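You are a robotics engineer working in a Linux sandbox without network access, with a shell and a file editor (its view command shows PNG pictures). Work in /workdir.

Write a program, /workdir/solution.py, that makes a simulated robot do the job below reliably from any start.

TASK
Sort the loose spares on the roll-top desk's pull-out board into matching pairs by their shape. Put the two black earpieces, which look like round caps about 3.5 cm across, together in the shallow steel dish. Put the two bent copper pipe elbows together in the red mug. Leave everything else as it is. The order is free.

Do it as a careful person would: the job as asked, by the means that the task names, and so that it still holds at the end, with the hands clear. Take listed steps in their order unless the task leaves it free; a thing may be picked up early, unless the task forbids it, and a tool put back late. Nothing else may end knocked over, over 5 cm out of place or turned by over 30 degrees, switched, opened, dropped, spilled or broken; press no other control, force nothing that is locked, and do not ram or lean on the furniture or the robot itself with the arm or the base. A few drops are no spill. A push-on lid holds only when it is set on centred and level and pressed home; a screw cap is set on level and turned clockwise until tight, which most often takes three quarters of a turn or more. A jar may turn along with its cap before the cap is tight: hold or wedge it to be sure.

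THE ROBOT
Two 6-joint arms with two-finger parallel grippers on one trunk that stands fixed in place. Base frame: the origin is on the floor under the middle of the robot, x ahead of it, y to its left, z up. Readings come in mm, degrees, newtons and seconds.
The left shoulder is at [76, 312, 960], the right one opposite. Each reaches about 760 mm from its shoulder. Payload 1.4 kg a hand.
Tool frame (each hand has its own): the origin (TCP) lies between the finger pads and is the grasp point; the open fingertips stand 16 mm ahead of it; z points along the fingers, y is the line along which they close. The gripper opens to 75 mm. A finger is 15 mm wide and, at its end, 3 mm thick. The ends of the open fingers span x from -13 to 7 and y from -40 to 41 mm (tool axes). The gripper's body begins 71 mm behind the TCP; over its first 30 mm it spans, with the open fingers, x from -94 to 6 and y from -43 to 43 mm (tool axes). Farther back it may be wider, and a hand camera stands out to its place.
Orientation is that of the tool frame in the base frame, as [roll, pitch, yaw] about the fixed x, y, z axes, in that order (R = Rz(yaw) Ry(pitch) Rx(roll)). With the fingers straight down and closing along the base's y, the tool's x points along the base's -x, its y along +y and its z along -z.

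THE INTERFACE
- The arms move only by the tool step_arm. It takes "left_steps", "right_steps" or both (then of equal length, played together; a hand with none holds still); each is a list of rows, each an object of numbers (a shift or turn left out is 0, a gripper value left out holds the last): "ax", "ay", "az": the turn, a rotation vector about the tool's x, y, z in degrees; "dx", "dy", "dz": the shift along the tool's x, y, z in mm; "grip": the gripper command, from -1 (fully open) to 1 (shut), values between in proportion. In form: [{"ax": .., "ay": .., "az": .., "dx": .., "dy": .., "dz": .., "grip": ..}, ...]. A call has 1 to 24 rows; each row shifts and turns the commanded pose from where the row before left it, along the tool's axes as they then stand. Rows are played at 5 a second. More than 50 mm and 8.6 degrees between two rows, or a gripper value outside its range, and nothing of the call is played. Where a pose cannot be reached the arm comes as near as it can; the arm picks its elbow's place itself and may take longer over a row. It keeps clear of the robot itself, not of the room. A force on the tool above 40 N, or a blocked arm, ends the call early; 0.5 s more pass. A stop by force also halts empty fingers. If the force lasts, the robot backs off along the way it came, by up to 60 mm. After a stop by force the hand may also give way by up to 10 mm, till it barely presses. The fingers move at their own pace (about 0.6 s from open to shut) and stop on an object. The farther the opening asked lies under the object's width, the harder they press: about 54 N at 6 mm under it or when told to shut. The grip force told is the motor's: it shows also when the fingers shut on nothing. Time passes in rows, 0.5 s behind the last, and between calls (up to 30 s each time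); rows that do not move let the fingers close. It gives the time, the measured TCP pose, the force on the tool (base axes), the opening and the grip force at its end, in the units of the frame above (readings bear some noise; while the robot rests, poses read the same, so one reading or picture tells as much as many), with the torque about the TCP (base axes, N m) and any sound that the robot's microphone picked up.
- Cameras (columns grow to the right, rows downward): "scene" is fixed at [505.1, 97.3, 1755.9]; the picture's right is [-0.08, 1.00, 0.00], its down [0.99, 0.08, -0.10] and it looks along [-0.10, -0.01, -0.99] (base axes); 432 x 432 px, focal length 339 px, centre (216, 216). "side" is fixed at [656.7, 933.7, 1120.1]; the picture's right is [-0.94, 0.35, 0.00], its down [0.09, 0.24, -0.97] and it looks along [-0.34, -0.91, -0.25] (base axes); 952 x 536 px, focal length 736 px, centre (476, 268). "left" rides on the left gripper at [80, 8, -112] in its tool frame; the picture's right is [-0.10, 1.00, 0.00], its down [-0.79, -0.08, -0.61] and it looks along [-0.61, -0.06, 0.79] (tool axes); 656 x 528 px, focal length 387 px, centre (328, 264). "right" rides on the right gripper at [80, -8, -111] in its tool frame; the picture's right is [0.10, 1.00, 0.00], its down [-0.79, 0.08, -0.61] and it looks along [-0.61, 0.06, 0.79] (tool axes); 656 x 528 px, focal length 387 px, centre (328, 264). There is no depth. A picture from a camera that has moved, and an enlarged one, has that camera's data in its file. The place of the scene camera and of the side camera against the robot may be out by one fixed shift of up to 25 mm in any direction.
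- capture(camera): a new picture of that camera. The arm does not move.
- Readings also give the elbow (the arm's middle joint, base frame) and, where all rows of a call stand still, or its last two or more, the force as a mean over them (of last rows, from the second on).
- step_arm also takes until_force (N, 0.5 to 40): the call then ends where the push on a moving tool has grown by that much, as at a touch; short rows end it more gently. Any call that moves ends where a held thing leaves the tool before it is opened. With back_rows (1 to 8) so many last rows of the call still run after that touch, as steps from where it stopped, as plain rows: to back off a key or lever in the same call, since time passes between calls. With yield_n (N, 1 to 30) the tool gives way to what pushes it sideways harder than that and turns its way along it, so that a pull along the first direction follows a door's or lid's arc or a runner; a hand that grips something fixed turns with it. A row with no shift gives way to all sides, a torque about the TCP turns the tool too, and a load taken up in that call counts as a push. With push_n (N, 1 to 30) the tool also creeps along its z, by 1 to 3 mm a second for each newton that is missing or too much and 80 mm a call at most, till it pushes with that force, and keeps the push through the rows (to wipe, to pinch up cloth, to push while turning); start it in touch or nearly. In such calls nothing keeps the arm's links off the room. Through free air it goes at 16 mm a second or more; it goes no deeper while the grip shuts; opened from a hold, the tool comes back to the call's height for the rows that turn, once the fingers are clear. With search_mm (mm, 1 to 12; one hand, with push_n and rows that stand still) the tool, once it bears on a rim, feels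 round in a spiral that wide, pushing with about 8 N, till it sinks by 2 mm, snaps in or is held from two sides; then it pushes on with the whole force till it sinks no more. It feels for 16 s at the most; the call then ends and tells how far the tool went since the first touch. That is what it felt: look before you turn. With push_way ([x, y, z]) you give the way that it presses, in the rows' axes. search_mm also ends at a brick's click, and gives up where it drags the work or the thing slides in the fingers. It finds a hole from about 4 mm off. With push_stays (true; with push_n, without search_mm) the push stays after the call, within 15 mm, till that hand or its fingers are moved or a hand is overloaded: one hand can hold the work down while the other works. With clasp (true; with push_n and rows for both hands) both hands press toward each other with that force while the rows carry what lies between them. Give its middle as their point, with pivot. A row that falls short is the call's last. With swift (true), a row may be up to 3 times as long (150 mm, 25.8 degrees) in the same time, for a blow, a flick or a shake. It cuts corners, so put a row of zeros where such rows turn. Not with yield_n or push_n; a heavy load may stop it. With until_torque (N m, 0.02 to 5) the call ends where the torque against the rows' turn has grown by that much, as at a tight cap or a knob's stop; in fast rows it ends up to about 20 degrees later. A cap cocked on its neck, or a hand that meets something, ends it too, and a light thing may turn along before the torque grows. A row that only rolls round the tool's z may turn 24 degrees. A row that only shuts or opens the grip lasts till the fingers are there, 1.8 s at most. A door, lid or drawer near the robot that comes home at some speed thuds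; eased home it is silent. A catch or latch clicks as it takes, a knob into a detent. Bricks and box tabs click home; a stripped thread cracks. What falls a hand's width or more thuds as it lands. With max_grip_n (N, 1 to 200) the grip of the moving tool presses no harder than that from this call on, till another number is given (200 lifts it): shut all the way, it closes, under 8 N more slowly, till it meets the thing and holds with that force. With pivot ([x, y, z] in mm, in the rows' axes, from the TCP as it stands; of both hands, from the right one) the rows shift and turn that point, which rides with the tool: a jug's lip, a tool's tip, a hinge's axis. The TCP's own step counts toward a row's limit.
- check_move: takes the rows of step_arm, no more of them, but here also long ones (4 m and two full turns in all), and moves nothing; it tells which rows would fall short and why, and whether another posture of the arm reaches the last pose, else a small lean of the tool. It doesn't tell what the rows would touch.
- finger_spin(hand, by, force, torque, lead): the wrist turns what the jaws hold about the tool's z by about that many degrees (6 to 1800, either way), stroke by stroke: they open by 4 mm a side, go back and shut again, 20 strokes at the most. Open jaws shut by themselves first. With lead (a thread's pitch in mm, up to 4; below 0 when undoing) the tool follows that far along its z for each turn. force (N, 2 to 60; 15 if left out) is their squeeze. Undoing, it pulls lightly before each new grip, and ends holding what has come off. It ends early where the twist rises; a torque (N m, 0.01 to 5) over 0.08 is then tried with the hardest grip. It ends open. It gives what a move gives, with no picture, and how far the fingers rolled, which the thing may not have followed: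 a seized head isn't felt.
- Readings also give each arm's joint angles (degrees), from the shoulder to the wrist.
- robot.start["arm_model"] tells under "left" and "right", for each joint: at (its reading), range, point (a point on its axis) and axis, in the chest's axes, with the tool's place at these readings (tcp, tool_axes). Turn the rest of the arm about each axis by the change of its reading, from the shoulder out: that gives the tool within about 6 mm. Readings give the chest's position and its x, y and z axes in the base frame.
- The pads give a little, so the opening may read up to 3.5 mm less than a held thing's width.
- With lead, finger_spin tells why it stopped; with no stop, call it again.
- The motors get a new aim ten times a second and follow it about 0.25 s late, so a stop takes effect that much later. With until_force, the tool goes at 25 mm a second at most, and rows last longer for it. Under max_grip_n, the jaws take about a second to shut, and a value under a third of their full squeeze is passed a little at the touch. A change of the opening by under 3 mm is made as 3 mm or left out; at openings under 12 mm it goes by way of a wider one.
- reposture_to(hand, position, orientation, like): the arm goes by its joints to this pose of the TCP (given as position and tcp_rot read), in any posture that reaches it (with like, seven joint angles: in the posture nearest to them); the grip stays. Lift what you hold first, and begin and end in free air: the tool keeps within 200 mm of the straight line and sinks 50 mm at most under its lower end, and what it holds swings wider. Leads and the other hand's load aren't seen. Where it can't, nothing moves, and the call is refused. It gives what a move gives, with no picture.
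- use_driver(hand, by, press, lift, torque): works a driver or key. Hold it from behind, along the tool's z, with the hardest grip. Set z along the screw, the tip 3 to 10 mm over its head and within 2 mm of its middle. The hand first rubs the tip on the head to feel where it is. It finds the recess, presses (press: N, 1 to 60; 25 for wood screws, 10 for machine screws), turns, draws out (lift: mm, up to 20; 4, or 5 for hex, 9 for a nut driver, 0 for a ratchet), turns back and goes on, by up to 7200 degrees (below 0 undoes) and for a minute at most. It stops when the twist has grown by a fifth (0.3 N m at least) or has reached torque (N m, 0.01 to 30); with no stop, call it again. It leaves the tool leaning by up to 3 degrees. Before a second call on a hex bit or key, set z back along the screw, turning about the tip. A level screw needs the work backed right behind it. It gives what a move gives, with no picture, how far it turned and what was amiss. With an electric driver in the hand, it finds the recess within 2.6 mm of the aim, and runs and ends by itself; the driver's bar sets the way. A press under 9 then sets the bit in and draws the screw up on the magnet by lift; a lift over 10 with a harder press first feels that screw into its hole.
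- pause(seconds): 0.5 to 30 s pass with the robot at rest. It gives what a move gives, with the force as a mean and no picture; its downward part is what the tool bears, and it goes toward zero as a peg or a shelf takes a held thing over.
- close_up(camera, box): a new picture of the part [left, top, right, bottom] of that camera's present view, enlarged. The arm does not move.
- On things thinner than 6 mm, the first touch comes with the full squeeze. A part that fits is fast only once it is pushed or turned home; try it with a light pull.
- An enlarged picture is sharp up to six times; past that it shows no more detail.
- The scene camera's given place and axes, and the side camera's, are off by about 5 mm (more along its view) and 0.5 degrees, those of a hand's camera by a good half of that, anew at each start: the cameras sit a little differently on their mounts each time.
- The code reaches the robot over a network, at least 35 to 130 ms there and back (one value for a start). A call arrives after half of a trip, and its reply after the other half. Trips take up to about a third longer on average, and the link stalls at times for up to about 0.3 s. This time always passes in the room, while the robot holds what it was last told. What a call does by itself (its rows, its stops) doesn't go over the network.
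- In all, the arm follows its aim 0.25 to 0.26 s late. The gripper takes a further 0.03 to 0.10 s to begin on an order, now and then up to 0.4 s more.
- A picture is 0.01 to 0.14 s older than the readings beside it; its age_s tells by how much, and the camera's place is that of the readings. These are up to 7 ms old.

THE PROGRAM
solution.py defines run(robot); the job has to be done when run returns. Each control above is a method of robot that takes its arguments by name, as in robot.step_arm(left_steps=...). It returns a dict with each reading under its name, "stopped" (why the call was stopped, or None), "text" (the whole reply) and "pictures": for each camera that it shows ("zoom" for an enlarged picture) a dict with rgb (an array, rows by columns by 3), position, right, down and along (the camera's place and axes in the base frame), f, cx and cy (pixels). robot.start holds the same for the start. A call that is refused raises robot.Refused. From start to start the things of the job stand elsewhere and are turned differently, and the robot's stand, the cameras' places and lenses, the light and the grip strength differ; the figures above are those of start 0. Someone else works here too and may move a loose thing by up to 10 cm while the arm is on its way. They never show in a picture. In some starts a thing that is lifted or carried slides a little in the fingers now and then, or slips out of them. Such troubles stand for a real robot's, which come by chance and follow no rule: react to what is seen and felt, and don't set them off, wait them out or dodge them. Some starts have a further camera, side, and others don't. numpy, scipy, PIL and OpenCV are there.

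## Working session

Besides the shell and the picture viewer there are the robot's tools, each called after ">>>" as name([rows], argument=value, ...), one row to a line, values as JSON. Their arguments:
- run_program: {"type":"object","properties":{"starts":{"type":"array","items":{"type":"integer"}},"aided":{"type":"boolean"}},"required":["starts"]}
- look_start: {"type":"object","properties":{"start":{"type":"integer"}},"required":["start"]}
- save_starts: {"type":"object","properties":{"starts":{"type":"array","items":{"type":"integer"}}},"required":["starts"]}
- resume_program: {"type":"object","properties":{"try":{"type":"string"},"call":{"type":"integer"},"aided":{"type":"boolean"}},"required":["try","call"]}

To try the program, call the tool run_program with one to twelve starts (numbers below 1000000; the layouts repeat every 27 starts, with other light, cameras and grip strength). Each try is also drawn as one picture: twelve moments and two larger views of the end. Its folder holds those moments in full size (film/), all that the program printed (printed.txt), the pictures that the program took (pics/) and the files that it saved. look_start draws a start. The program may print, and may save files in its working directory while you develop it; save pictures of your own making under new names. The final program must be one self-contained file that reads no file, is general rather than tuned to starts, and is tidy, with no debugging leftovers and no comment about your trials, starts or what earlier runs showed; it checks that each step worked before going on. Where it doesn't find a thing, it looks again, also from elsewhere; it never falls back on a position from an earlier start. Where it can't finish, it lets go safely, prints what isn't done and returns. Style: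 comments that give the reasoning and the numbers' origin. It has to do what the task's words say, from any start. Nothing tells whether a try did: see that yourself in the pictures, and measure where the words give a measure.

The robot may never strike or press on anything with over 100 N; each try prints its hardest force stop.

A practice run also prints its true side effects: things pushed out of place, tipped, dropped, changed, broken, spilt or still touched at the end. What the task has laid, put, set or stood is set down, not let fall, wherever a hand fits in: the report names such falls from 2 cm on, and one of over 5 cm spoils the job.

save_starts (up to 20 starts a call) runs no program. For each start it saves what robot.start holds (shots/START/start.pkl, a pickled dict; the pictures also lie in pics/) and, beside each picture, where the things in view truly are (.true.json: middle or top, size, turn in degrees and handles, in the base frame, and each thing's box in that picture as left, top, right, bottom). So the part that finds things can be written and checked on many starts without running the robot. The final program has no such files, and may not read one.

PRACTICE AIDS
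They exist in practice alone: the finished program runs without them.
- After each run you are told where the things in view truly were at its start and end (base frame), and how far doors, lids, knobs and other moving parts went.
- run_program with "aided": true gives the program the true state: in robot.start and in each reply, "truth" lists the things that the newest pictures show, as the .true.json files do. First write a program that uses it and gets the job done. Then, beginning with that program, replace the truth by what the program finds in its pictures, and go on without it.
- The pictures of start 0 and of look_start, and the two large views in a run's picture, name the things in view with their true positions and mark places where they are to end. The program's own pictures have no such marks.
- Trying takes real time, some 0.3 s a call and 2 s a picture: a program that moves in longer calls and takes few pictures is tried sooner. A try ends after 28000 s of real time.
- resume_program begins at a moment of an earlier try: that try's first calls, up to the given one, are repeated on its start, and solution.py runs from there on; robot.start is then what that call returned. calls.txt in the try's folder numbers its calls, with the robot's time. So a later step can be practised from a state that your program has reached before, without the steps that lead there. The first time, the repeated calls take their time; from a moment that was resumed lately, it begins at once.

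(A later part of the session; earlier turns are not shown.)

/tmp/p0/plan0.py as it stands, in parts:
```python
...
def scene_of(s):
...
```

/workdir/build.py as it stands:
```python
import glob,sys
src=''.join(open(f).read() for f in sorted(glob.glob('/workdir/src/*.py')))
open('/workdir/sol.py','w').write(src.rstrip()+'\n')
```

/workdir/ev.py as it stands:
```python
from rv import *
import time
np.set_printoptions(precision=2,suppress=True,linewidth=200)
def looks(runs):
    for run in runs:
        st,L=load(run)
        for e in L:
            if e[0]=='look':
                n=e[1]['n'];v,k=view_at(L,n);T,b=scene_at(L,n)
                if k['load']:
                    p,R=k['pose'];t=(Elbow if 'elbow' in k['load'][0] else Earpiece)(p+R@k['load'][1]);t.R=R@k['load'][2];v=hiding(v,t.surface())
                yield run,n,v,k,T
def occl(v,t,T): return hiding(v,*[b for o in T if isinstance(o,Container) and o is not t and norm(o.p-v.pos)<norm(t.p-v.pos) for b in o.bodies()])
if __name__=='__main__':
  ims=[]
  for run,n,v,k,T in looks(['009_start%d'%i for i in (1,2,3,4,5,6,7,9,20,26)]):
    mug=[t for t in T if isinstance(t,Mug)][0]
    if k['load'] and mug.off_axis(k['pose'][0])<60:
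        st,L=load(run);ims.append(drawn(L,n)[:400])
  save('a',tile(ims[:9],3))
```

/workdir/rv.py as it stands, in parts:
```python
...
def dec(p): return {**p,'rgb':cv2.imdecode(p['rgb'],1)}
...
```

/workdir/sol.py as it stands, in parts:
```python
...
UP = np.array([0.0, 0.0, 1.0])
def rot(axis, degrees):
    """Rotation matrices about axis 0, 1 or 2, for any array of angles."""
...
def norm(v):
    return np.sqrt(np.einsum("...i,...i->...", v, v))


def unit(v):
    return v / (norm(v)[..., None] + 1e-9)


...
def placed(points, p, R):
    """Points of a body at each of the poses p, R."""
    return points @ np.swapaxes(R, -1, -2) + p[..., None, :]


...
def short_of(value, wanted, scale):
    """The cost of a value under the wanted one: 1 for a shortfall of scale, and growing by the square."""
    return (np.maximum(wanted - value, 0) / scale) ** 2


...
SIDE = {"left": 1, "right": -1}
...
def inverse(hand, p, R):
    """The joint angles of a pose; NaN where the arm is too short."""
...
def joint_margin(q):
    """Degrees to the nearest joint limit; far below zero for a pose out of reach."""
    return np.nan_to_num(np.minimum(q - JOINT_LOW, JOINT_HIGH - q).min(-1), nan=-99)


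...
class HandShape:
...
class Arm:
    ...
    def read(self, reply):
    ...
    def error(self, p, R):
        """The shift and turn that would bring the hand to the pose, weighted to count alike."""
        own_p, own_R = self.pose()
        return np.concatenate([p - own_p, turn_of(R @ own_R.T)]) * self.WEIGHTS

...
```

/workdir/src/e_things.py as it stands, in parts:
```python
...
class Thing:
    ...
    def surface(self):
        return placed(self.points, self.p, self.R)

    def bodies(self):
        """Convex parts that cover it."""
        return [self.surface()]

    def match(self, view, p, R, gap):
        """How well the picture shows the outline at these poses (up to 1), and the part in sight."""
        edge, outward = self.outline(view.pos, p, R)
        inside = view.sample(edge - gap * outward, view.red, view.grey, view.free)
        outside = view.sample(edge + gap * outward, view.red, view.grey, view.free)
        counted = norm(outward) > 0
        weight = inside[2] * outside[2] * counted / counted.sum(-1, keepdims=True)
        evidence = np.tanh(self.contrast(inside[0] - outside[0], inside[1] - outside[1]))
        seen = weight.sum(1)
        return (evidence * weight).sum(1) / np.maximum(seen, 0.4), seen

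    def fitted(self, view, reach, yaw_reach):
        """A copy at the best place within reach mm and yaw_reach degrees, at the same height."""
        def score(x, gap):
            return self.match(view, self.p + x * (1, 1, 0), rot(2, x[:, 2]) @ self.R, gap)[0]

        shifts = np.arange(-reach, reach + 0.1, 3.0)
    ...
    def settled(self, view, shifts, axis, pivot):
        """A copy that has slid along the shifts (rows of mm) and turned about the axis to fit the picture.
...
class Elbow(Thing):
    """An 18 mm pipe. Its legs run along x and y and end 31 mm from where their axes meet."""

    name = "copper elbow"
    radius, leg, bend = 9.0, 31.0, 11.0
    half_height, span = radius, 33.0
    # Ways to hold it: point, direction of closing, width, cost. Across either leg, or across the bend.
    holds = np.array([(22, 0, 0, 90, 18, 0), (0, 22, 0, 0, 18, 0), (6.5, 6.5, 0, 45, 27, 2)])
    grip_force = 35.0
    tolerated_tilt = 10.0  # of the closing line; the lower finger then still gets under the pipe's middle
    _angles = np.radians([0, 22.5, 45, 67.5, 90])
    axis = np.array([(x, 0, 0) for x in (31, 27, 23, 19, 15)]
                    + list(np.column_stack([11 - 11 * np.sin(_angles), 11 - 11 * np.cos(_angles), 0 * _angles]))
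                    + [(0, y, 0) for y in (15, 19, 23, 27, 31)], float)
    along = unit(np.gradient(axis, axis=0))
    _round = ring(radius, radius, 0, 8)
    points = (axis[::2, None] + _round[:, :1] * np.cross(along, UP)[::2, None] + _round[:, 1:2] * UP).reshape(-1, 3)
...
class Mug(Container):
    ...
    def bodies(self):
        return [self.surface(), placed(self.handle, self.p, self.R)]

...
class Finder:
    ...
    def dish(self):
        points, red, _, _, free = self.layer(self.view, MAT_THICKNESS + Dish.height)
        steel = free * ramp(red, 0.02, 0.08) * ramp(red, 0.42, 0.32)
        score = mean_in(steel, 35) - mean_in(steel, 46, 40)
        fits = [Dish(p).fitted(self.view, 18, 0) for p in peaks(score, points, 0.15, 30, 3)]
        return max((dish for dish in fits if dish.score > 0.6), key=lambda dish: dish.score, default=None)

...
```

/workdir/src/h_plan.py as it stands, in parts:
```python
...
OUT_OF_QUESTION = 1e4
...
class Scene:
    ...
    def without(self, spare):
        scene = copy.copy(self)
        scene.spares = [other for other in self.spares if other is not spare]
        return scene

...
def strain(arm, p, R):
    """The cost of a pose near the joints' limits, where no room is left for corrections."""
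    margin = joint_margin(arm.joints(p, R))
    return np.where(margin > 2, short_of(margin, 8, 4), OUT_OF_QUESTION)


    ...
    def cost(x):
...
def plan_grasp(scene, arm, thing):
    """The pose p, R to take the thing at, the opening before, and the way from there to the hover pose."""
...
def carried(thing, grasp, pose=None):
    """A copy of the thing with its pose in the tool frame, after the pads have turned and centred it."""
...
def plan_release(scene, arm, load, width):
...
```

View /workdir/v/a.png

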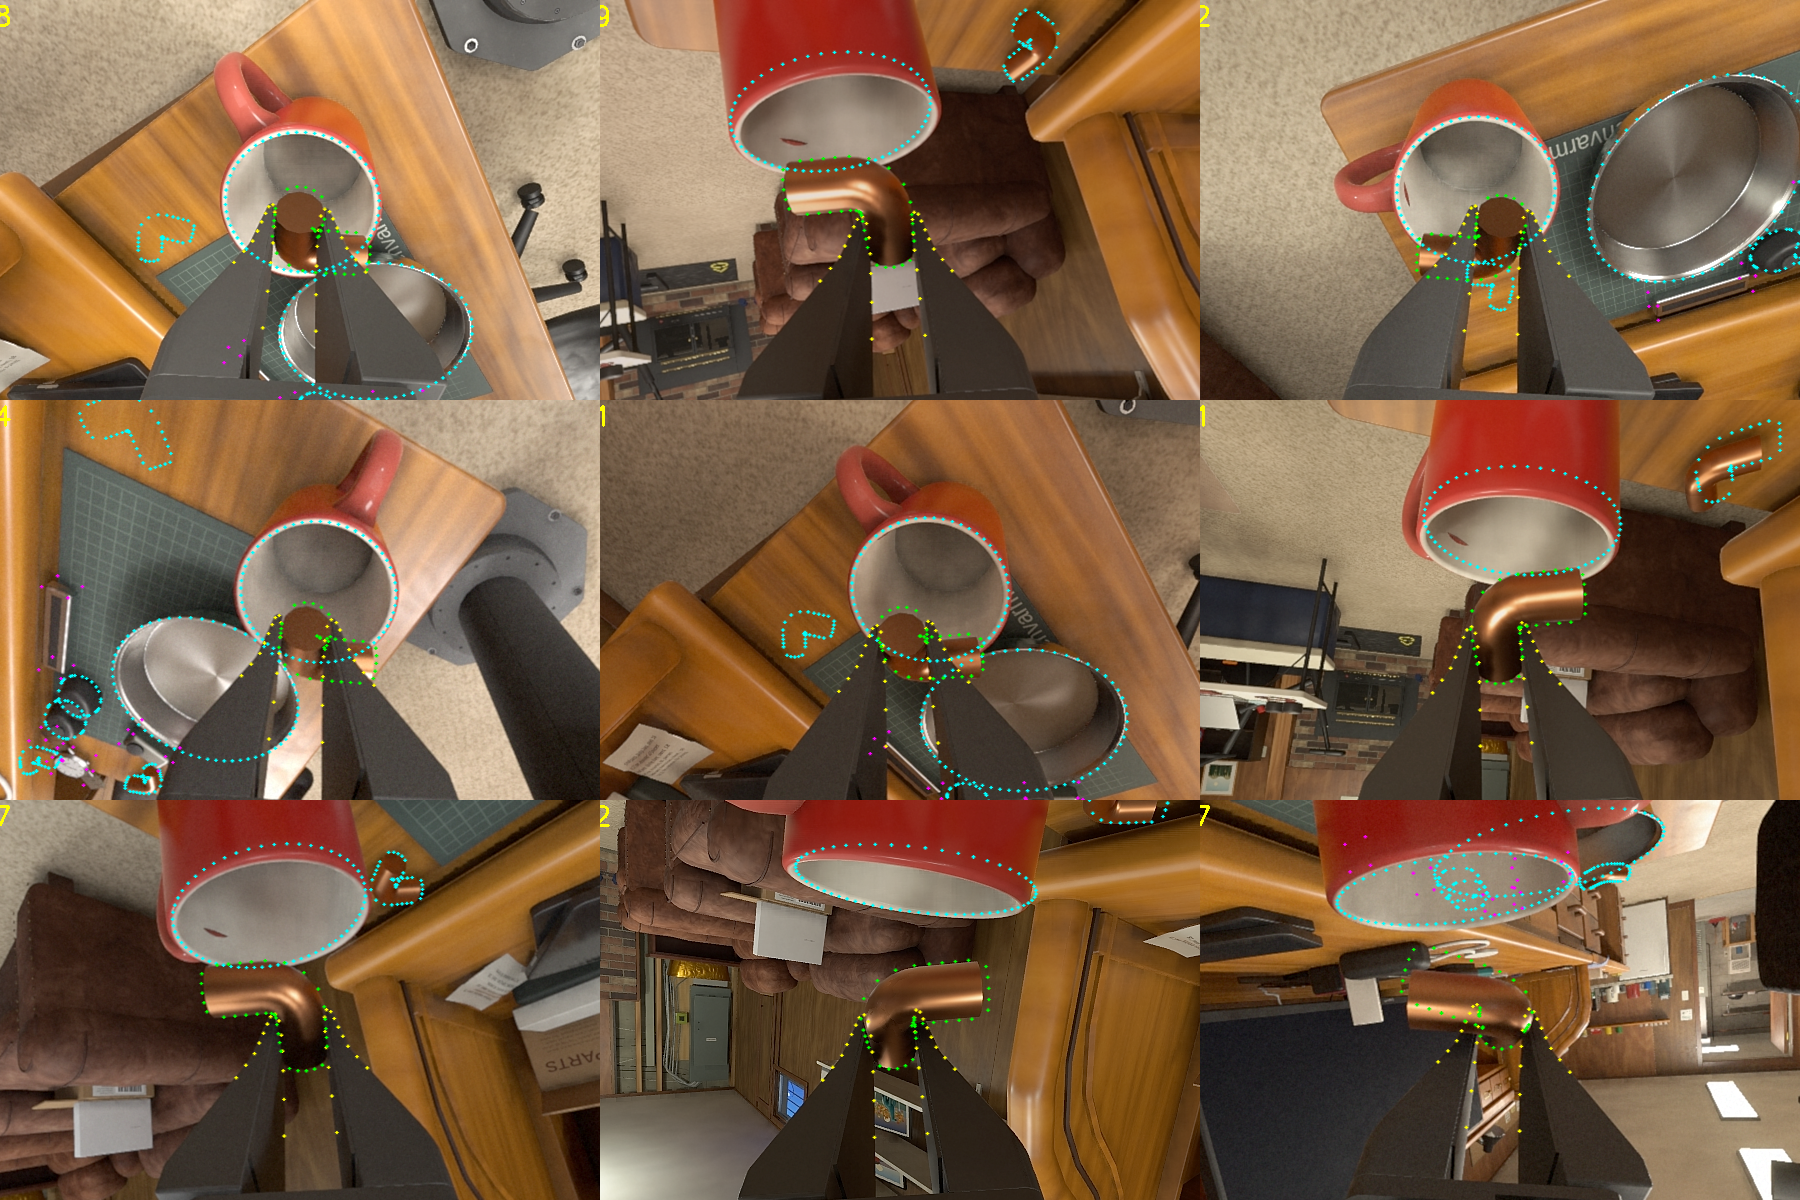

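```bash
cd /workdir && for s in 1 2 3 4 5 6; do echo == $s; grep -v '^  File\|^    \|Traceback\|survey\|Attrib\|^$' runs/009_start$s/notes.txt | cut -c1-130 | tail -9; done
```

```text
== 1
[33] check copper elbow 0.86 0.73 [ 0.  -0.  -0.2] 0.20
[33] miss 6.11 [4.9 1.6 0.7]
[34] width 17.40 18.00
[36]   reg 0.72 [-0.9  0.7 -0.7 -0.   0.1  0.1] sd [1.2 1.3 1.1 0.2 0.3 0.2]
[36] load 17.40 0.30 [-1.2  0.   0. ] [0. 0. 0.]
[36] release 1.10 [50.9 -5.3  1.6 -3.1 -0.1 22.4  0.1]
[38]   reg 0.62 [-0.6  1.3  0.5 -0.3 -0.4  0.2] sd [1.3 1.3 1.2 0.3 0.3 0.2]
[38] load 17.40 0.86 [-0.4  0.  -1.4] [0. 0. 0.]
[38] END wall 167 cpu 17
== 2
[23] check copper elbow 0.98 0.87 [ 0.9 -0.8 -0.6] 2.20
[23] miss 2.44 [-2.7  0.1 -1.3]
[24] width 17.40 18.00
[26]   reg 0.47 [-0.2  0.4 -0.3  0.1  0.   0.1] sd [1.2 1.1 1.1 0.4 0.3 0.2]
[26] load 17.40 0.94 [0.9 0.  1.7] [0. 3. 0.]
[26] release 1.31 [-65.6   8.4 -42.9  -1.1   0.5  25.3   0. ]
[29]   reg 0.39 [ 2.   3.1 -3.2  0.7  0.3  0.2] sd [2.2 1.5 1.4 0.3 0.4 0.3]
[29] load 17.40 0.71 [ 2.1 -0.  -7.5] [ 0.  14.3  0. ]
[29] END wall 145 cpu 17
== 3
[27] check copper elbow 0.81 0.77 [ 2.1 -0.6  0.1] -2.00
[27] miss 1.81 [ 0.8  0.6 -0.2]
[28] width 17.20 18.00
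[30]   reg 0.38 [-0.6  1.4 -0.2  0.2  0.2 -0. ] sd [1.2 1.3 1.1 0.2 0.2 0.2]
[30] load 17.20 0.86 [-2.2  0.   1.1] [-0.  -1.5  0. ]
[30] release 2.18 [-21.9   8.1   2.5   1.7  -1.4  22.8   0.3]
[32]   reg 0.55 [ 0.2  1.2 -0.2 -0.3 -0.3  0.4] sd [1.4 1.3 1.2 0.3 0.3 0.2]
[32] load 17.20 0.75 [-1.2  0.   1.6] [0. 0. 0.]
[32] END wall 140 cpu 16
== 4
[28] check copper elbow 0.81 0.47 [1.4 0.9 0.5] -1.40
[28] miss 2.07 [1.1 1.3 0.3]
[29] width 17.40 18.00
[31]   reg 0.64 [-0.6 -0.2 -0.5 -0.1  0.1  0. ] sd [1.2 1.2 1.1 0.2 0.3 0.2]
[31] load 17.40 0.24 [ 2.2  0.  -3.9] [-0.  22.5  0. ]
[31] release 1.08 [108.9  -8.1  -0.2  -1.   -0.1  21.9   0.3]
[34]   reg 0.65 [ 0.8 -1.2  0.4 -0.2 -0.1 -0.3] sd [1.5 1.4 1.4 0.3 0.3 0.2]
[34] load 17.40 0.69 [-2.6  0.   3.1] [-0.   1.5  0. ]
[34] END wall 182 cpu 18
== 5
[26] check copper elbow 0.75 0.64 [2.4 1.6 0.2] 1.00
[26] miss 2.16 [-0.7  1.   0.9]
[27] width 17.20 18.00
[29]   reg 0.68 [-1.   0.1 -1.9  0.1  0.1 -0. ] sd [1.1 1.2 1.2 0.2 0.3 0.3]
[29] load 17.20 0.40 [-1.9  0.  -1.7] [ 0.  3. -0.]
[29] release 1.15 [54.8 -9.6  1.9  1.2  0.9 21.6  0.3]
[31]   reg 0.59 [ 0.6 -1.1  1.   0.4 -0.1  0.2] sd [1.5 1.4 1.2 0.3 0.3 0.2]
[31] load 17.20 0.83 [-2.9  0.   0.1] [-0. -3.  0.]
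[31] END wall 151 cpu 17
== 6
[25] check copper elbow 0.97 0.84 [ 0.  -0.1 -0.5] 1.60
[25] miss 2.12 [ 1.  -1.7 -1.5]
[26] width 17.20 18.00
[28]   reg 0.68 [-0.4 -0.  -0.4  0.   0.1  0.1] sd [1.2 1.1 1.1 0.2 0.2 0.2]
[28] load 17.20 0.79 [ 0.2 -0.   0.4] [0. 6. 0.]
[28] release 1.51 [-74.2  -7.8 -40.7  -0.3   1.6  23.4   0. ]
[31]   reg 0.30 [ 0.1  0.4 -1.5  0.1  0.4 -0.1] sd [2.7 1.4 1.6 0.4 0.5 0.3]
[31] load 17.20 0.54 [-1.6  0.   3. ] [-0. -3. -0.]
[31] END wall 144 cpu 17
```

```bash
cd /workdir && python3 - <<'E'
s=open('src/e_things.py').read()
s=s.replace('''    def bodies(self):
        return [self.surface(), placed(self.handle, self.p, self.R)]

    @staticmethod
    def contrast(red, grey):
        return -red / 0.3 + grey / 0.8
''','''    def bodies(self):
        return [self.surface(), placed(self.handle, self.p, self.R)]

    def outline(self, eye, p, R):
        """Edges with the red glaze on their outer side: the lip where it faces the eye, and the two flanks."""
        edge, outward = super().outline(eye, p, R)
        facing = ((outward + UP) * unit(eye - edge)).sum(-1, keepdims=True) > 0.45
        edges, ways = [edge], [(outward - 0.8 * UP) * facing]
        towards = (eye - p) * (1, 1, 0)
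        cosine = np.minimum(41 / norm(towards), 1)[:, None]
        for side in (1, -1):
            flank = cosine * unit(towards) + side * np.sqrt(1 - cosine ** 2) * np.cross(UP, unit(towards))
            edges.append((p + 41 * flank)[:, None] - np.arange(6, 31, 6)[:, None] * UP)
            ways.append(np.repeat((-flank * (cosine < 0.6))[:, None], 5, 1))
        return np.concatenate(edges, 1), np.concatenate(ways, 1)

    @staticmethod
    def contrast(red, grey):
        return -red / 0.3
''')
open('src/e_things.py','w').write(s)
E
python3 build.py; cat > ev2.py <<'E'
from ev import *
rng=np.random.default_rng(0)
kinds=sys.argv[1].split(',');runs=sys.argv[2:] or ['009_start%d'%i for i in (1,2,3,4,5,6,7,9,20,26)]
def fit(t,v):
    if isinstance(t,Container): return t.settled(v,np.diag([3.,3,3]),UP*0,t.p)
    return t.settled(v,np.diag([1.5,1.5,1.0]),UP*4,t.middle)
for run,n,v,k,T in looks(runs):
    for t in T:
        if type(t).__name__ not in kinds: continue
        d=norm(t.middle-k['pose'][0])
        if d>(130 if isinstance(t,Container) else 70) or (k['load'] and not isinstance(t,Container)): continue
        w=occl(v,t,T);seen=t.match(w,t.p[None],t.R[None],2.5)[1][0]
        if seen<0.3: continue
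        f=fit(t,w);dec=[]
        for r in (12,20,30,50,70,100):
            u=copy.copy(t);a=rng.uniform(0,360);u.p=t.p+rot(2,a)[:,0]*r
            dec.append(fit(u,w).score if u.match(w,u.p[None],u.R[None],2.5)[1][0]>0.3 else np.nan)
        print(run[9:],n,t.name[-5:],'d%3d seen %.2f %.2f'%(d,seen,f.score),(f.p-t.p).round(0),np.array(dec))
E
python3 ev2.py Mug
```

```text
1 12 d mug d 72 seen 0.87 0.96 [0. 0. 2.] [0.65 0.01 0.01 0.01 0.01 0.03]
1 19 d mug d115 seen 0.35 0.84 [ 0. -2. -0.] [ nan  nan  nan 0.29 0.1  0.21]
1 36 d mug d114 seen 0.37 0.87 [-2.  1.  1.] [0.8  0.09  nan  nan 0.15  nan]
1 38 d mug d 55 seen 0.94 0.93 [ 1. -0.  0.] [ 0.57  0.02  0.04  0.07 -0.06  0.07]
2 29 d mug d 54 seen 1.00 0.92 [ 2. -3.  3.] [0.65 0.13 0.17 0.19 0.02 0.03]
3 12 d mug d 92 seen 0.86 0.97 [-1.  1.  0.] [ 0.65  0.06 -0.04  0.04  0.02  0.06]
3 18 d mug d113 seen 0.44 0.97 [-3. -0.  0.] [0.89 0.25  nan  nan  nan  nan]
3 22 d mug d124 seen 0.31 0.74 [-2. -0.  0.] [ nan  nan  nan  nan 0.18  nan]
3 30 d mug d112 seen 0.45 0.96 [-3. -0.  1.] [0.38 0.64 0.73 0.59 0.33 0.18]
3 32 d mug d 55 seen 0.98 0.88 [ 0. -1.  2.] [ 0.54  0.07 -0.05  0.1   0.09  0.18]
4 12 d mug d 70 seen 0.85 0.89 [ 1. -1.  0.] [ 0.53  0.03  0.    0.01 -0.01  0.01]
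4 31 d mug d115 seen 0.33 0.84 [ 1. -2.  2.] [0.71 0.41  nan 0.67  nan 0.29]
4 34 d mug d 58 seen 1.00 0.85 [1. 0. 1.] [0.49 0.04 0.03 0.02 0.04 0.05]
5 18 d mug d117 seen 0.32 0.82 [-1.  0.  2.] [0.57  nan 0.88  nan  nan 0.69]
5 29 d mug d119 seen 0.31 0.75 [-1.  0.  3.] [ nan  nan  nan 0.58  nan  nan]
5 31 d mug d 57 seen 1.00 0.93 [1. 0. 2.] [ 0.65  0.05  0.03  0.01  0.01 -0.01]
6 31 d mug d 52 seen 1.00 0.81 [-2. -4.  5.] [0.31 0.11 0.09 0.08 0.4   nan]
7 12 d mug d 83 seen 0.93 0.96 [-0.  0.  1.] [0.64 0.   0.04 0.01 0.03 0.02]
7 57 d mug d 54 seen 1.00 0.92 [ 1. -2.  2.] [0.66 0.29 0.1  0.11 0.06 0.1 ]
9 29 d mug d 78 seen 1.00 0.90 [0. 0. 2.] [ 0.58  0.01 -0.    0.02  0.01  0.12]
9 32 d mug d103 seen 0.49 0.92 [ 1. -1.  1.] [ 0.63  0.28  0.06   nan -0.01  0.06]
9 82 d mug d 53 seen 0.87 0.85 [-1. -4.  3.] [0.91 0.38 0.29  nan 0.5   nan]
20 12 d mug d 86 seen 1.00 0.95 [-0.  0.  1.] [ 0.64  0.    0.06 -0.03  0.15  0.07]
20 17 d mug d107 seen 0.38 0.87 [-2. -2. -1.] [ nan 0.84 0.75  nan  nan 0.09]
20 35 d mug d106 seen 0.36 0.93 [-3. -1. -1.] [0.96  nan  nan  nan 0.45  nan]
20 37 d mug d 50 seen 0.90 0.94 [-0.  1. -2.] [0.76 0.36 0.29  nan 0.08  nan]
26 12 d mug d 82 seen 0.82 0.95 [0. 1. 2.] [ 0.64 -0.03 -0.02  0.05  0.14   nan]
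26 52 d mug d 55 seen 0.98 0.91 [0. 1. 1.] [0.58 0.04 0.01  nan 0.06 0.16]
```

```bash
cd /workdir && python3 ev2.py Elbow | awk '{print}' | cut -c1-90 | sort -k8 -n | head -24; python3 ev2.py Dish,Earpiece 007_start0 | cut -c1-90; cat t1.py | head -30
```

```text
9 18 elbow d 49 seen 1.00 0.02 [-0. -3. -1.] [ 0.03  0.07  0.19  0.03 -0.14   nan]
26 24 elbow d 33 seen 0.76 0.47 [ 2. -1.  2.] [0.17 0.15 0.31 0.21 0.49 0.1 ]
26 44 elbow d 34 seen 0.95 0.57 [-0. -1.  0.] [0.27 0.22 0.24 0.03 0.13 0.01]
9 36 elbow d 59 seen 1.00 0.61 [ 0. -0. -1.] [ 0.4   0.17  0.31 -0.07 -0.17  0.04]
9 49 elbow d 43 seen 1.00 0.68 [ 0.  0. -0.] [ 0.33  0.21  0.18  0.29 -0.14   nan]
9 51 elbow d 29 seen 1.00 0.69 [1. 0. 0.] [ 0.38  0.3   0.08 -0.19 -0.04 -0.04]
26 40 elbow d 55 seen 1.00 0.72 [0. 1. 0.] [0.49 0.15 0.09 0.04 0.19 0.25]
7 21 elbow d 29 seen 1.00 0.72 [-1. -0. -0.] [0.27 0.01 0.37 0.31 0.07 0.01]
26 17 elbow d 57 seen 1.00 0.73 [-0. -1. -0.] [ 0.31 -0.11  0.08 -0.07  0.25 -0.2 ]
26 46 elbow d 22 seen 0.71 0.73 [ 0. -1. -0.] [0.59 0.53 0.41 0.27 0.15 0.04]
3 18 elbow d 59 seen 0.94 0.73 [1. 0. 0.] [ 0.28 -0.    0.08 -0.1  -0.03  0.13]
5 20 elbow d 37 seen 0.90 0.73 [-0. -0.  0.] [ 0.35  0.07  0.04 -0.01  0.06  0.13]
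9 76 elbow d 15 seen 0.96 0.73 [ 1. -1. -0.] [0.17 0.26 0.05 0.09 0.06  nan]
7 23 elbow d 11 seen 0.85 0.74 [-1. -0. -1.] [0.36 0.22 0.28 0.15 0.17 0.23]
6 17 elbow d 53 seen 1.00 0.75 [-1.  0. -0.] [ 0.33  0.01  0.13 -0.12  0.09 -0.09]
7 18 elbow d 55 seen 1.00 0.75 [-1. -0. -0.] [ 0.34  0.    0.24  0.2   0.   -0.  ]
4 19 elbow d 65 seen 1.00 0.77 [-0. -0. -0.] [ 0.14  0.12  0.14  0.04 -0.08  0.02]
5 18 elbow d 57 seen 1.00 0.77 [-1. -0.  0.] [ 0.14  0.3   0.16  0.18  0.09 -0.05]
1 19 elbow d 62 seen 1.00 0.78 [-0. -0. -0.] [ 0.16  0.26  0.05  0.1  -0.05 -0.  ]
5 26 elbow d 23 seen 0.70 0.79 [ 0.  0. -0.] [ 0.32  0.   -0.04  0.26  0.23  0.24]
9 72 elbow d 50 seen 1.00 0.79 [ 1. -1.  0.] [0.03 0.16 0.04 0.07 0.05 0.03]
9 74 elbow d 32 seen 1.00 0.79 [ 1. -2. -0.] [ 0.06  0.08  0.25 -0.    0.18  0.01]
7 51 elbow d 17 seen 0.97 0.80 [-0. -1. -1.] [ 0.3   0.11  0.14  0.05 -0.05   nan]
6 21 elbow d 31 seen 1.00 0.81 [ 0. -0. -0.] [ 0.33 -0.    0.07  0.06  0.04   nan]
0 15  dish d103 seen 0.82 0.97 [ 0. -1. -0.] [0.7  0.45 0.33 0.37 0.25 0.25]
0 58  dish d129 seen 0.78 0.95 [0. 0. 1.] [0.64 0.41 0.34 0.3  0.27 0.26]
0 92 piece d 58 seen 1.00 0.80 [ 2. -1.  1.] [0.65 0.34 0.36 0.45 0.32 0.1 ]
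0 92 piece d 48 seen 1.00 0.30 [-2. -1.  1.] [0.3  0.37 0.38 0.39 0.3  0.42]
0 97 piece d 52 seen 1.00 0.85 [ 1. -1.  1.] [0.32 0.25 0.49 0.47 0.41 0.49]
0 97 piece d 31 seen 1.00 0.41 [-1. -0. -0.] [0.32 0.3  0.43 0.12 0.32  nan]
0 102 piece d 42 seen 0.89 0.87 [-0. -0.  0.] [0.36 0.43 0.49 0.31 0.26  nan]
0 102 piece d 10 seen 1.00 0.36 [-2.  1. -1.] [0.33 0.44 0.53 0.51 0.19 0.41]
0 115 piece d 68 seen 0.86 0.97 [ 0.  1. -0.] [0.4  0.42 0.26 0.36 0.33 0.21]
0 115 piece d 50 seen 1.00 0.77 [ 1. -1.  1.] [0.46 0.23 0.39 0.1  0.05 0.32]
0 120 piece d 60 seen 0.75 0.97 [-0.  0. -0.] [0.49 0.43 0.43 0.76 0.16 0.27]
0 120 piece d 22 seen 1.00 0.77 [-0.  0.  0.] [0.47 0.35 0.48 0.77 0.38  nan]
0 125 piece d 51 seen 0.86 0.98 [ 0.  0. -0.] [0.41 0.34 0.39 0.18 0.26 0.08]
0 125 piece d 20 seen 1.00 0.84 [1. 1. 0.] [0.26 0.42 0.18 0.04 0.13 0.03]
0 142 piece d 56 seen 1.00 0.82 [1. 0. 1.] [0.34 0.18 0.14 0.32 0.25  nan]
0 147 piece d 62 seen 1.00 0.96 [ 0.  0. -0.] [0.38 0.41 0.55 0.59 0.05 0.18]
0 147 piece d 39 seen 1.00 0.89 [ 1. -0.  1.] [0.35 0.33 0.16 0.06 0.13  nan]
0 152 piece d 54 seen 0.79 0.98 [0. 0. 0.] [0.46 0.39 0.14 0.45 0.34 0.05]
0 152 piece d 20 seen 1.00 0.82 [0. 0. 1.] [0.23 0.3  0.24 0.66 0.35 0.38]
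0 161  dish d 52 seen 0.82 0.96 [ 0. -1.  0.] [0.77 0.42 0.31 0.46 0.39 0.39]
0 164  dish d 40 seen 0.79 0.97 [-0.  1.  1.] [0.72 0.43 0.45 0.26 0.39 0.25]
0 169  dish d 29 seen 0.75 0.94 [ 1.  1. -1.] [0.73 0.46 0.52 0.39 0.36 0.35]
0 183 piece d 50 seen 1.00 0.96 [-0. -0. -0.] [0.45 0.35 0.43 0.31 0.44 0.4 ]
0 187 piece d 29 seen 1.00 0.97 [ 0. -0. -0.] [0.55 0.68 0.26 0.31 0.56 0.43]
0 190 piece d 11 seen 1.00 0.99 [-0. -0.  0.] [0.88 0.71 0.7  0.59 0.54 0.44]
0 197  dish d 38 seen 0.75 0.94 [-1. -1.  0.] [0.6  0.69 0.4  0.42 0.3  0.51]
0 202  dish d 28 seen 0.77 0.93 [-3. -2.  0.] [0.58 0.55 0.52 0.42 0.43 0.66]
0 207  dish d 27 seen 0.63 0.49 [-2.  2. -3.] [0.49 0.47 0.45  nan  nan 0.33]
from tools import *
import sol as S,time
np.set_printoptions(precision=1)
def draw(v,things,im=None):
    im=np.clip(v.rgb,0,255).astype(np.uint8).copy() if im is None else im
    for t in things:
        if t is None: continue
        e,o=t.outline(v.pos,t.p[None],t.R[None])
        for u in v.project(e[0]): cv2.circle(im,(int(round(u[0]*8)),int(round(u[1]*8))),8,(0,255,255),-1,cv2.LINE_AA,3)
        if isinstance(t,S.Mug): cv2.line(im,*[tuple(int(x) for x in v.project(t.p+t.R@[r,0,-18])) for r in(40,78)],(0,255,0))
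        u=v.project(t.p);cv2.putText(im,'%.2f'%t.score,(int(u[0]),int(u[1])),0,0.5,(255,255,0))
    return im
if __name__=='__main__':
  ims=[]
  for s in(2,7,11):
    L=pickle.load(open(f'runs/005_start{s}/log.pkl','rb'));T=truth(s);D=np.array(T['steel parts dish'][0]['centre'])
    Z=[S.View(e['pic']) for e in L if e.get('cam')=='scene']
    t0=time.time()
    m,c=S.find_mat(Z[0]); top=S.joined(Z,m+(-20,-10,0)); b=S.Board(top,m)
    F=S.Finder(b,top,b.mat_red,b.mat_grey); d=F.dish(); g=F.mug(); el=F.elbows(d,g); ea=F.earpieces(d,g)
    print(s,time.time()-t0,'dish',d.p-D,'mug',g.p-T['mug'][0]['centre']+19*S.rot(2,T['mug'][0]['yaw'])[:,0],g.yaw)
    for e in el:
        c=e.p+e.R@[10.5,10.5,0]; t=min(T['copper elbow'],key=lambda t:np.linalg.norm(c-t['centre'])); print('  elbow',c,c-t['centre'],(e.yaw-t['yaw'])%360)
    for e in ea:
        c=e.p; t=min(T['earpiece'],key=lambda t:np.linalg.norm(c-t['centre'])); print('  ear',c,c-t['centre'],(e.yaw-t['yaw']+90)%180-90)
    ims.append(draw(top,[d,g]+el+ea)[50:650,30:970])
  save('a',tile(ims,2))
```

```bash
cd /workdir && python3 - <<'E'
s=open('src/e_things.py').read()
s=s.replace('''    # Ways to hold it: point, direction of closing, width, cost. Across either leg, or across the bend.
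    holds = np.array([(22, 0, 0, 90, 18, 0), (0, 22, 0, 0, 18, 0), (6.5, 6.5, 0, 45, 27, 2)])
''','''    # Ways to hold it: point, direction of closing, width, cost. Across either leg, or along it,
    # from its flat end to the back of the bend, which leaves less room for error.
    holds = np.array([(22, 0, 0, 90, 18, 0), (0, 22, 0, 0, 18, 0), (11, 4, 0, 0, 40, 3), (4, 11, 0, 90, 40, 3)])
''')
open('src/e_things.py','w').write(s)
s=open('src/h_plan.py').read()
s=s.replace('''    """The cost of a pose near the joints' limits, where no room is left for corrections."""
    margin = joint_margin(arm.joints(p, R))
    return np.where(margin > 2, short_of(margin, 8, 4), OUT_OF_QUESTION)
''','''    """The cost of a pose near the joints' limits, or with the arm so straight that it wavers in height."""
    q = arm.joints(p, R)
    margin = joint_margin(q)
    return np.where(margin > 2, short_of(margin, 8, 4) + short_of(q[..., 2], 42, 14), OUT_OF_QUESTION)
''')
open('src/h_plan.py','w').write(s)
s=open('plan0.py').read()
s=s[:s.index("if __name__")]+'''class FA:
    def __init__(s,h): s.hand=h;s.shape=HandShape(h,5.0)
    def joints(s,p,R): return inverse(s.hand,p,R)
ARMS=[FA(h) for h in SIDE]
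if __name__=='__main__':
  for s in map(int,sys.argv[1:]):
    sc=scene_of(s);line='%2d'%s
    for t in list(sc.spares):
        best=None
        for a in (ARMS if isinstance(t,Elbow) or sc.dish.p[1]<0 else ARMS[:1]):
            g=plan_grasp(sc,a,t)
            if g.cost>100: continue
            r=plan_release(sc.without(t),a,carried(t,g),g.width)
            if best is None or g.cost+r.cost/2<best[0].cost+best[1].cost/2: best=g,r,a
        sc=sc.without(t)
        if best is None: line+=' | NONE';continue
        g,r,a=best
        line+=' | %s G%4.1f h%d a%3d m%.0f e%2d R%4.1f'%(a.hand[0],g.cost,g.x[0],g.x[2],g.margin,a.joints(g.p,g.R)[2],r.cost)
    print(line,flush=True)
'''
open('plan0.py','w').write(s)
E
python3 build.py; (python3 plan0.py $(seq 0 13) > /tmp/p1 &  python3 plan0.py $(seq 14 26) > /tmp/p2; wait); cat /tmp/p1 /tmp/p2
```

```text
 0 | r G 1.9 h0 a-13 m7 e38 R 0.5 | l G 0.0 h0 a  0 m7 e59 R 1.5 | l G 1.0 h0 a -2 m6 e39 R 0.0 | l G 2.5 h0 a  7 m7 e73 R 0.0
 1 | l G 0.8 h1 a  0 m7 e41 R 1.3 | l G 0.0 h1 a  0 m7 e60 R 1.4 | l G 0.4 h0 a -2 m7 e58 R 0.0 | l G 2.5 h0 a 10 m7 e93 R 0.0
 2 | r G 0.7 h1 a  2 m7 e39 R 0.7 | l G 0.0 h0 a  0 m7 e50 R 1.4 | l G 1.0 h0 a -3 m6 e39 R 0.0 | l G 2.5 h0 a  7 m7 e73 R 0.0
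 3 | r G 0.6 h0 a -3 m7 e41 R 1.7 | l G 0.0 h1 a  0 m7 e68 R 1.5 | l G 3.1 h0 a -4 m5 e38 R 0.0 | l G 2.5 h0 a  9 m7 e42 R 0.0
 4 | r G 0.9 h1 a  3 m7 e39 R 1.2 | l G 0.1 h0 a  0 m7 e42 R 1.8 | l G 1.3 h0 a -3 m6 e39 R 0.0 | l G 2.5 h0 a 10 m7 e73 R 0.0
 5 | l G 0.8 h1 a  0 m7 e41 R 1.3 | l G 0.0 h1 a  0 m7 e60 R 1.4 | l G 0.4 h0 a -2 m7 e58 R 0.0 | l G 2.5 h0 a 10 m7 e93 R 0.0
 6 | r G 0.7 h1 a  3 m6 e42 R 3.1 | l G 0.0 h0 a  0 m7 e96 R 1.4 | l G 1.0 h0 a -3 m6 e39 R 0.0 | l G 2.5 h0 a  7 m7 e73 R 0.0
 7 | r G 4.3 h3 a -1 m7 e40 R 4.8 | l G 0.0 h1 a  1 m7 e89 R 1.9 | l G 2.7 h0 a -3 m5 e38 R 0.0 | l G 2.5 h0 a  8 m7 e46 R 0.0
 8 | l G 1.2 h1 a  0 m7 e40 R 1.4 | l G 0.0 h0 a  0 m7 e50 R 1.4 | l G 0.8 h0 a -2 m7 e38 R 0.0 | l G 2.5 h0 a  8 m7 e74 R 0.0
 9 | r G 5.5 h3 a -8 m6 e34 R 4.9 | l G 0.0 h1 a  0 m7 e62 R 1.4 | l G 2.6 h0 a -2 m6 e38 R 0.0 | l G 2.5 h0 a  9 m7 e43 R 0.0
10 | r G 3.3 h1 a  1 m5 e36 R 3.3 | l G 0.0 h0 a  0 m7 e74 R 1.4 | l G 2.5 h0 a -2 m6 e37 R 0.0 | l G 2.5 h0 a  8 m7 e44 R 0.0
11 | r G 0.4 h1 a  0 m7 e43 R 2.6 | l G 0.0 h1 a  0 m7 e72 R 1.4 | l G 0.4 h0 a -2 m7 e58 R 0.0 | l G 2.5 h0 a 10 m7 e93 R 0.0
12 | r G 0.6 h0 a -5 m7 e45 R 2.1 | l G 0.0 h0 a  0 m7 e65 R 1.4 | l G 1.0 h0 a -2 m6 e39 R 0.0 | l G 2.5 h0 a  7 m7 e73 R 0.0
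13 | r G 0.6 h1 a  3 m7 e41 R 2.9 | l G 0.2 h1 a  3 m7 e101 R 1.7 | l G 1.3 h0 a -3 m6 e40 R 0.0 | l G 2.5 h0 a 10 m7 e72 R 0.0
14 | r G 1.1 h0 a -2 m7 e42 R 0.9 | l G 0.0 h0 a  0 m7 e66 R 1.4 | l G 2.7 h0 a -3 m6 e34 R 0.0 | l G 2.5 h0 a  9 m7 e48 R 0.0
15 | r G 0.6 h1 a  1 m6 e42 R 2.6 | l G 0.1 h1 a  3 m7 e69 R 1.5 | l G 1.0 h0 a -3 m6 e39 R 0.0 | l G 2.5 h0 a  7 m7 e73 R 0.0
16 | r G 0.5 h1 a  2 m7 e42 R 2.6 | l G 0.0 h1 a  0 m7 e90 R 1.7 | l G 1.3 h0 a -3 m6 e39 R 0.0 | l G 2.5 h0 a 10 m7 e73 R 0.0
17 | r G 0.6 h1 a  3 m7 e42 R 2.8 | l G 0.0 h1 a  0 m7 e90 R 1.3 | l G 1.0 h0 a -3 m6 e39 R 0.0 | l G 2.5 h0 a  7 m7 e73 R 0.0
18 | l G 1.2 h1 a  1 m7 e42 R 1.4 | l G 0.0 h0 a  0 m7 e52 R 1.5 | l G 0.9 h0 a -4 m7 e39 R 0.0 | l G 2.5 h0 a  8 m7 e74 R 0.0
19 | r G 0.6 h0 a  0 m7 e52 R 0.6 | l G 0.2 h1 a  0 m7 e65 R 1.9 | l G 1.0 h0 a -2 m6 e39 R 0.0 | l G 2.5 h0 a  7 m7 e73 R 0.0
20 | r G 6.2 h0 a -7 m6 e28 R 3.4 | l G 0.2 h0 a -1 m7 e41 R 2.8 | l G 3.1 h0 a -4 m5 e38 R 0.0 | l G 2.5 h0 a  9 m7 e42 R 0.0
21 | r G 0.0 h0 a  0 m7 e53 R 1.5 | l G 0.0 h1 a  0 m7 e106 R 1.4 | l G 0.4 h0 a -3 m7 e57 R 0.0 | l G 2.5 h0 a 10 m7 e93 R 0.0
22 | r G 1.9 h0 a  0 m7 e58 R 0.6 | l G 0.0 h0 a  0 m7 e45 R 1.5 | l G 0.8 h0 a -2 m7 e38 R 0.0 | l G 2.5 h0 a  8 m7 e74 R 0.0
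23 | r G 0.3 h1 a  4 m7 e41 R 0.8 | l G 0.0 h1 a  1 m7 e65 R 1.4 | l G 1.0 h0 a -3 m6 e39 R 0.0 | l G 2.5 h0 a  7 m7 e73 R 0.0
24 | r G 5.3 h0 a-26 m6 e30 R 1.8 | l G 0.0 h0 a  0 m7 e81 R 1.4 | l G 1.0 h0 a -2 m6 e39 R 0.0 | l G 2.5 h0 a  7 m7 e73 R 0.0
25 | r G 1.1 h0 a -3 m6 e45 R 3.3 | l G 0.0 h0 a  0 m7 e70 R 1.5 | l G 1.0 h0 a -2 m6 e39 R 0.0 | l G 2.5 h0 a  7 m7 e73 R 0.0
26 | r G 3.0 h1 a -3 m6 e30 R 0.7 | l G 0.6 h0 a -1 m7 e40 R 2.8 | l G 6.6 h0 a  5 m4 e31 R 0.0 | l G 6.0 h0 a 17 m5 e32 R 0.0
```

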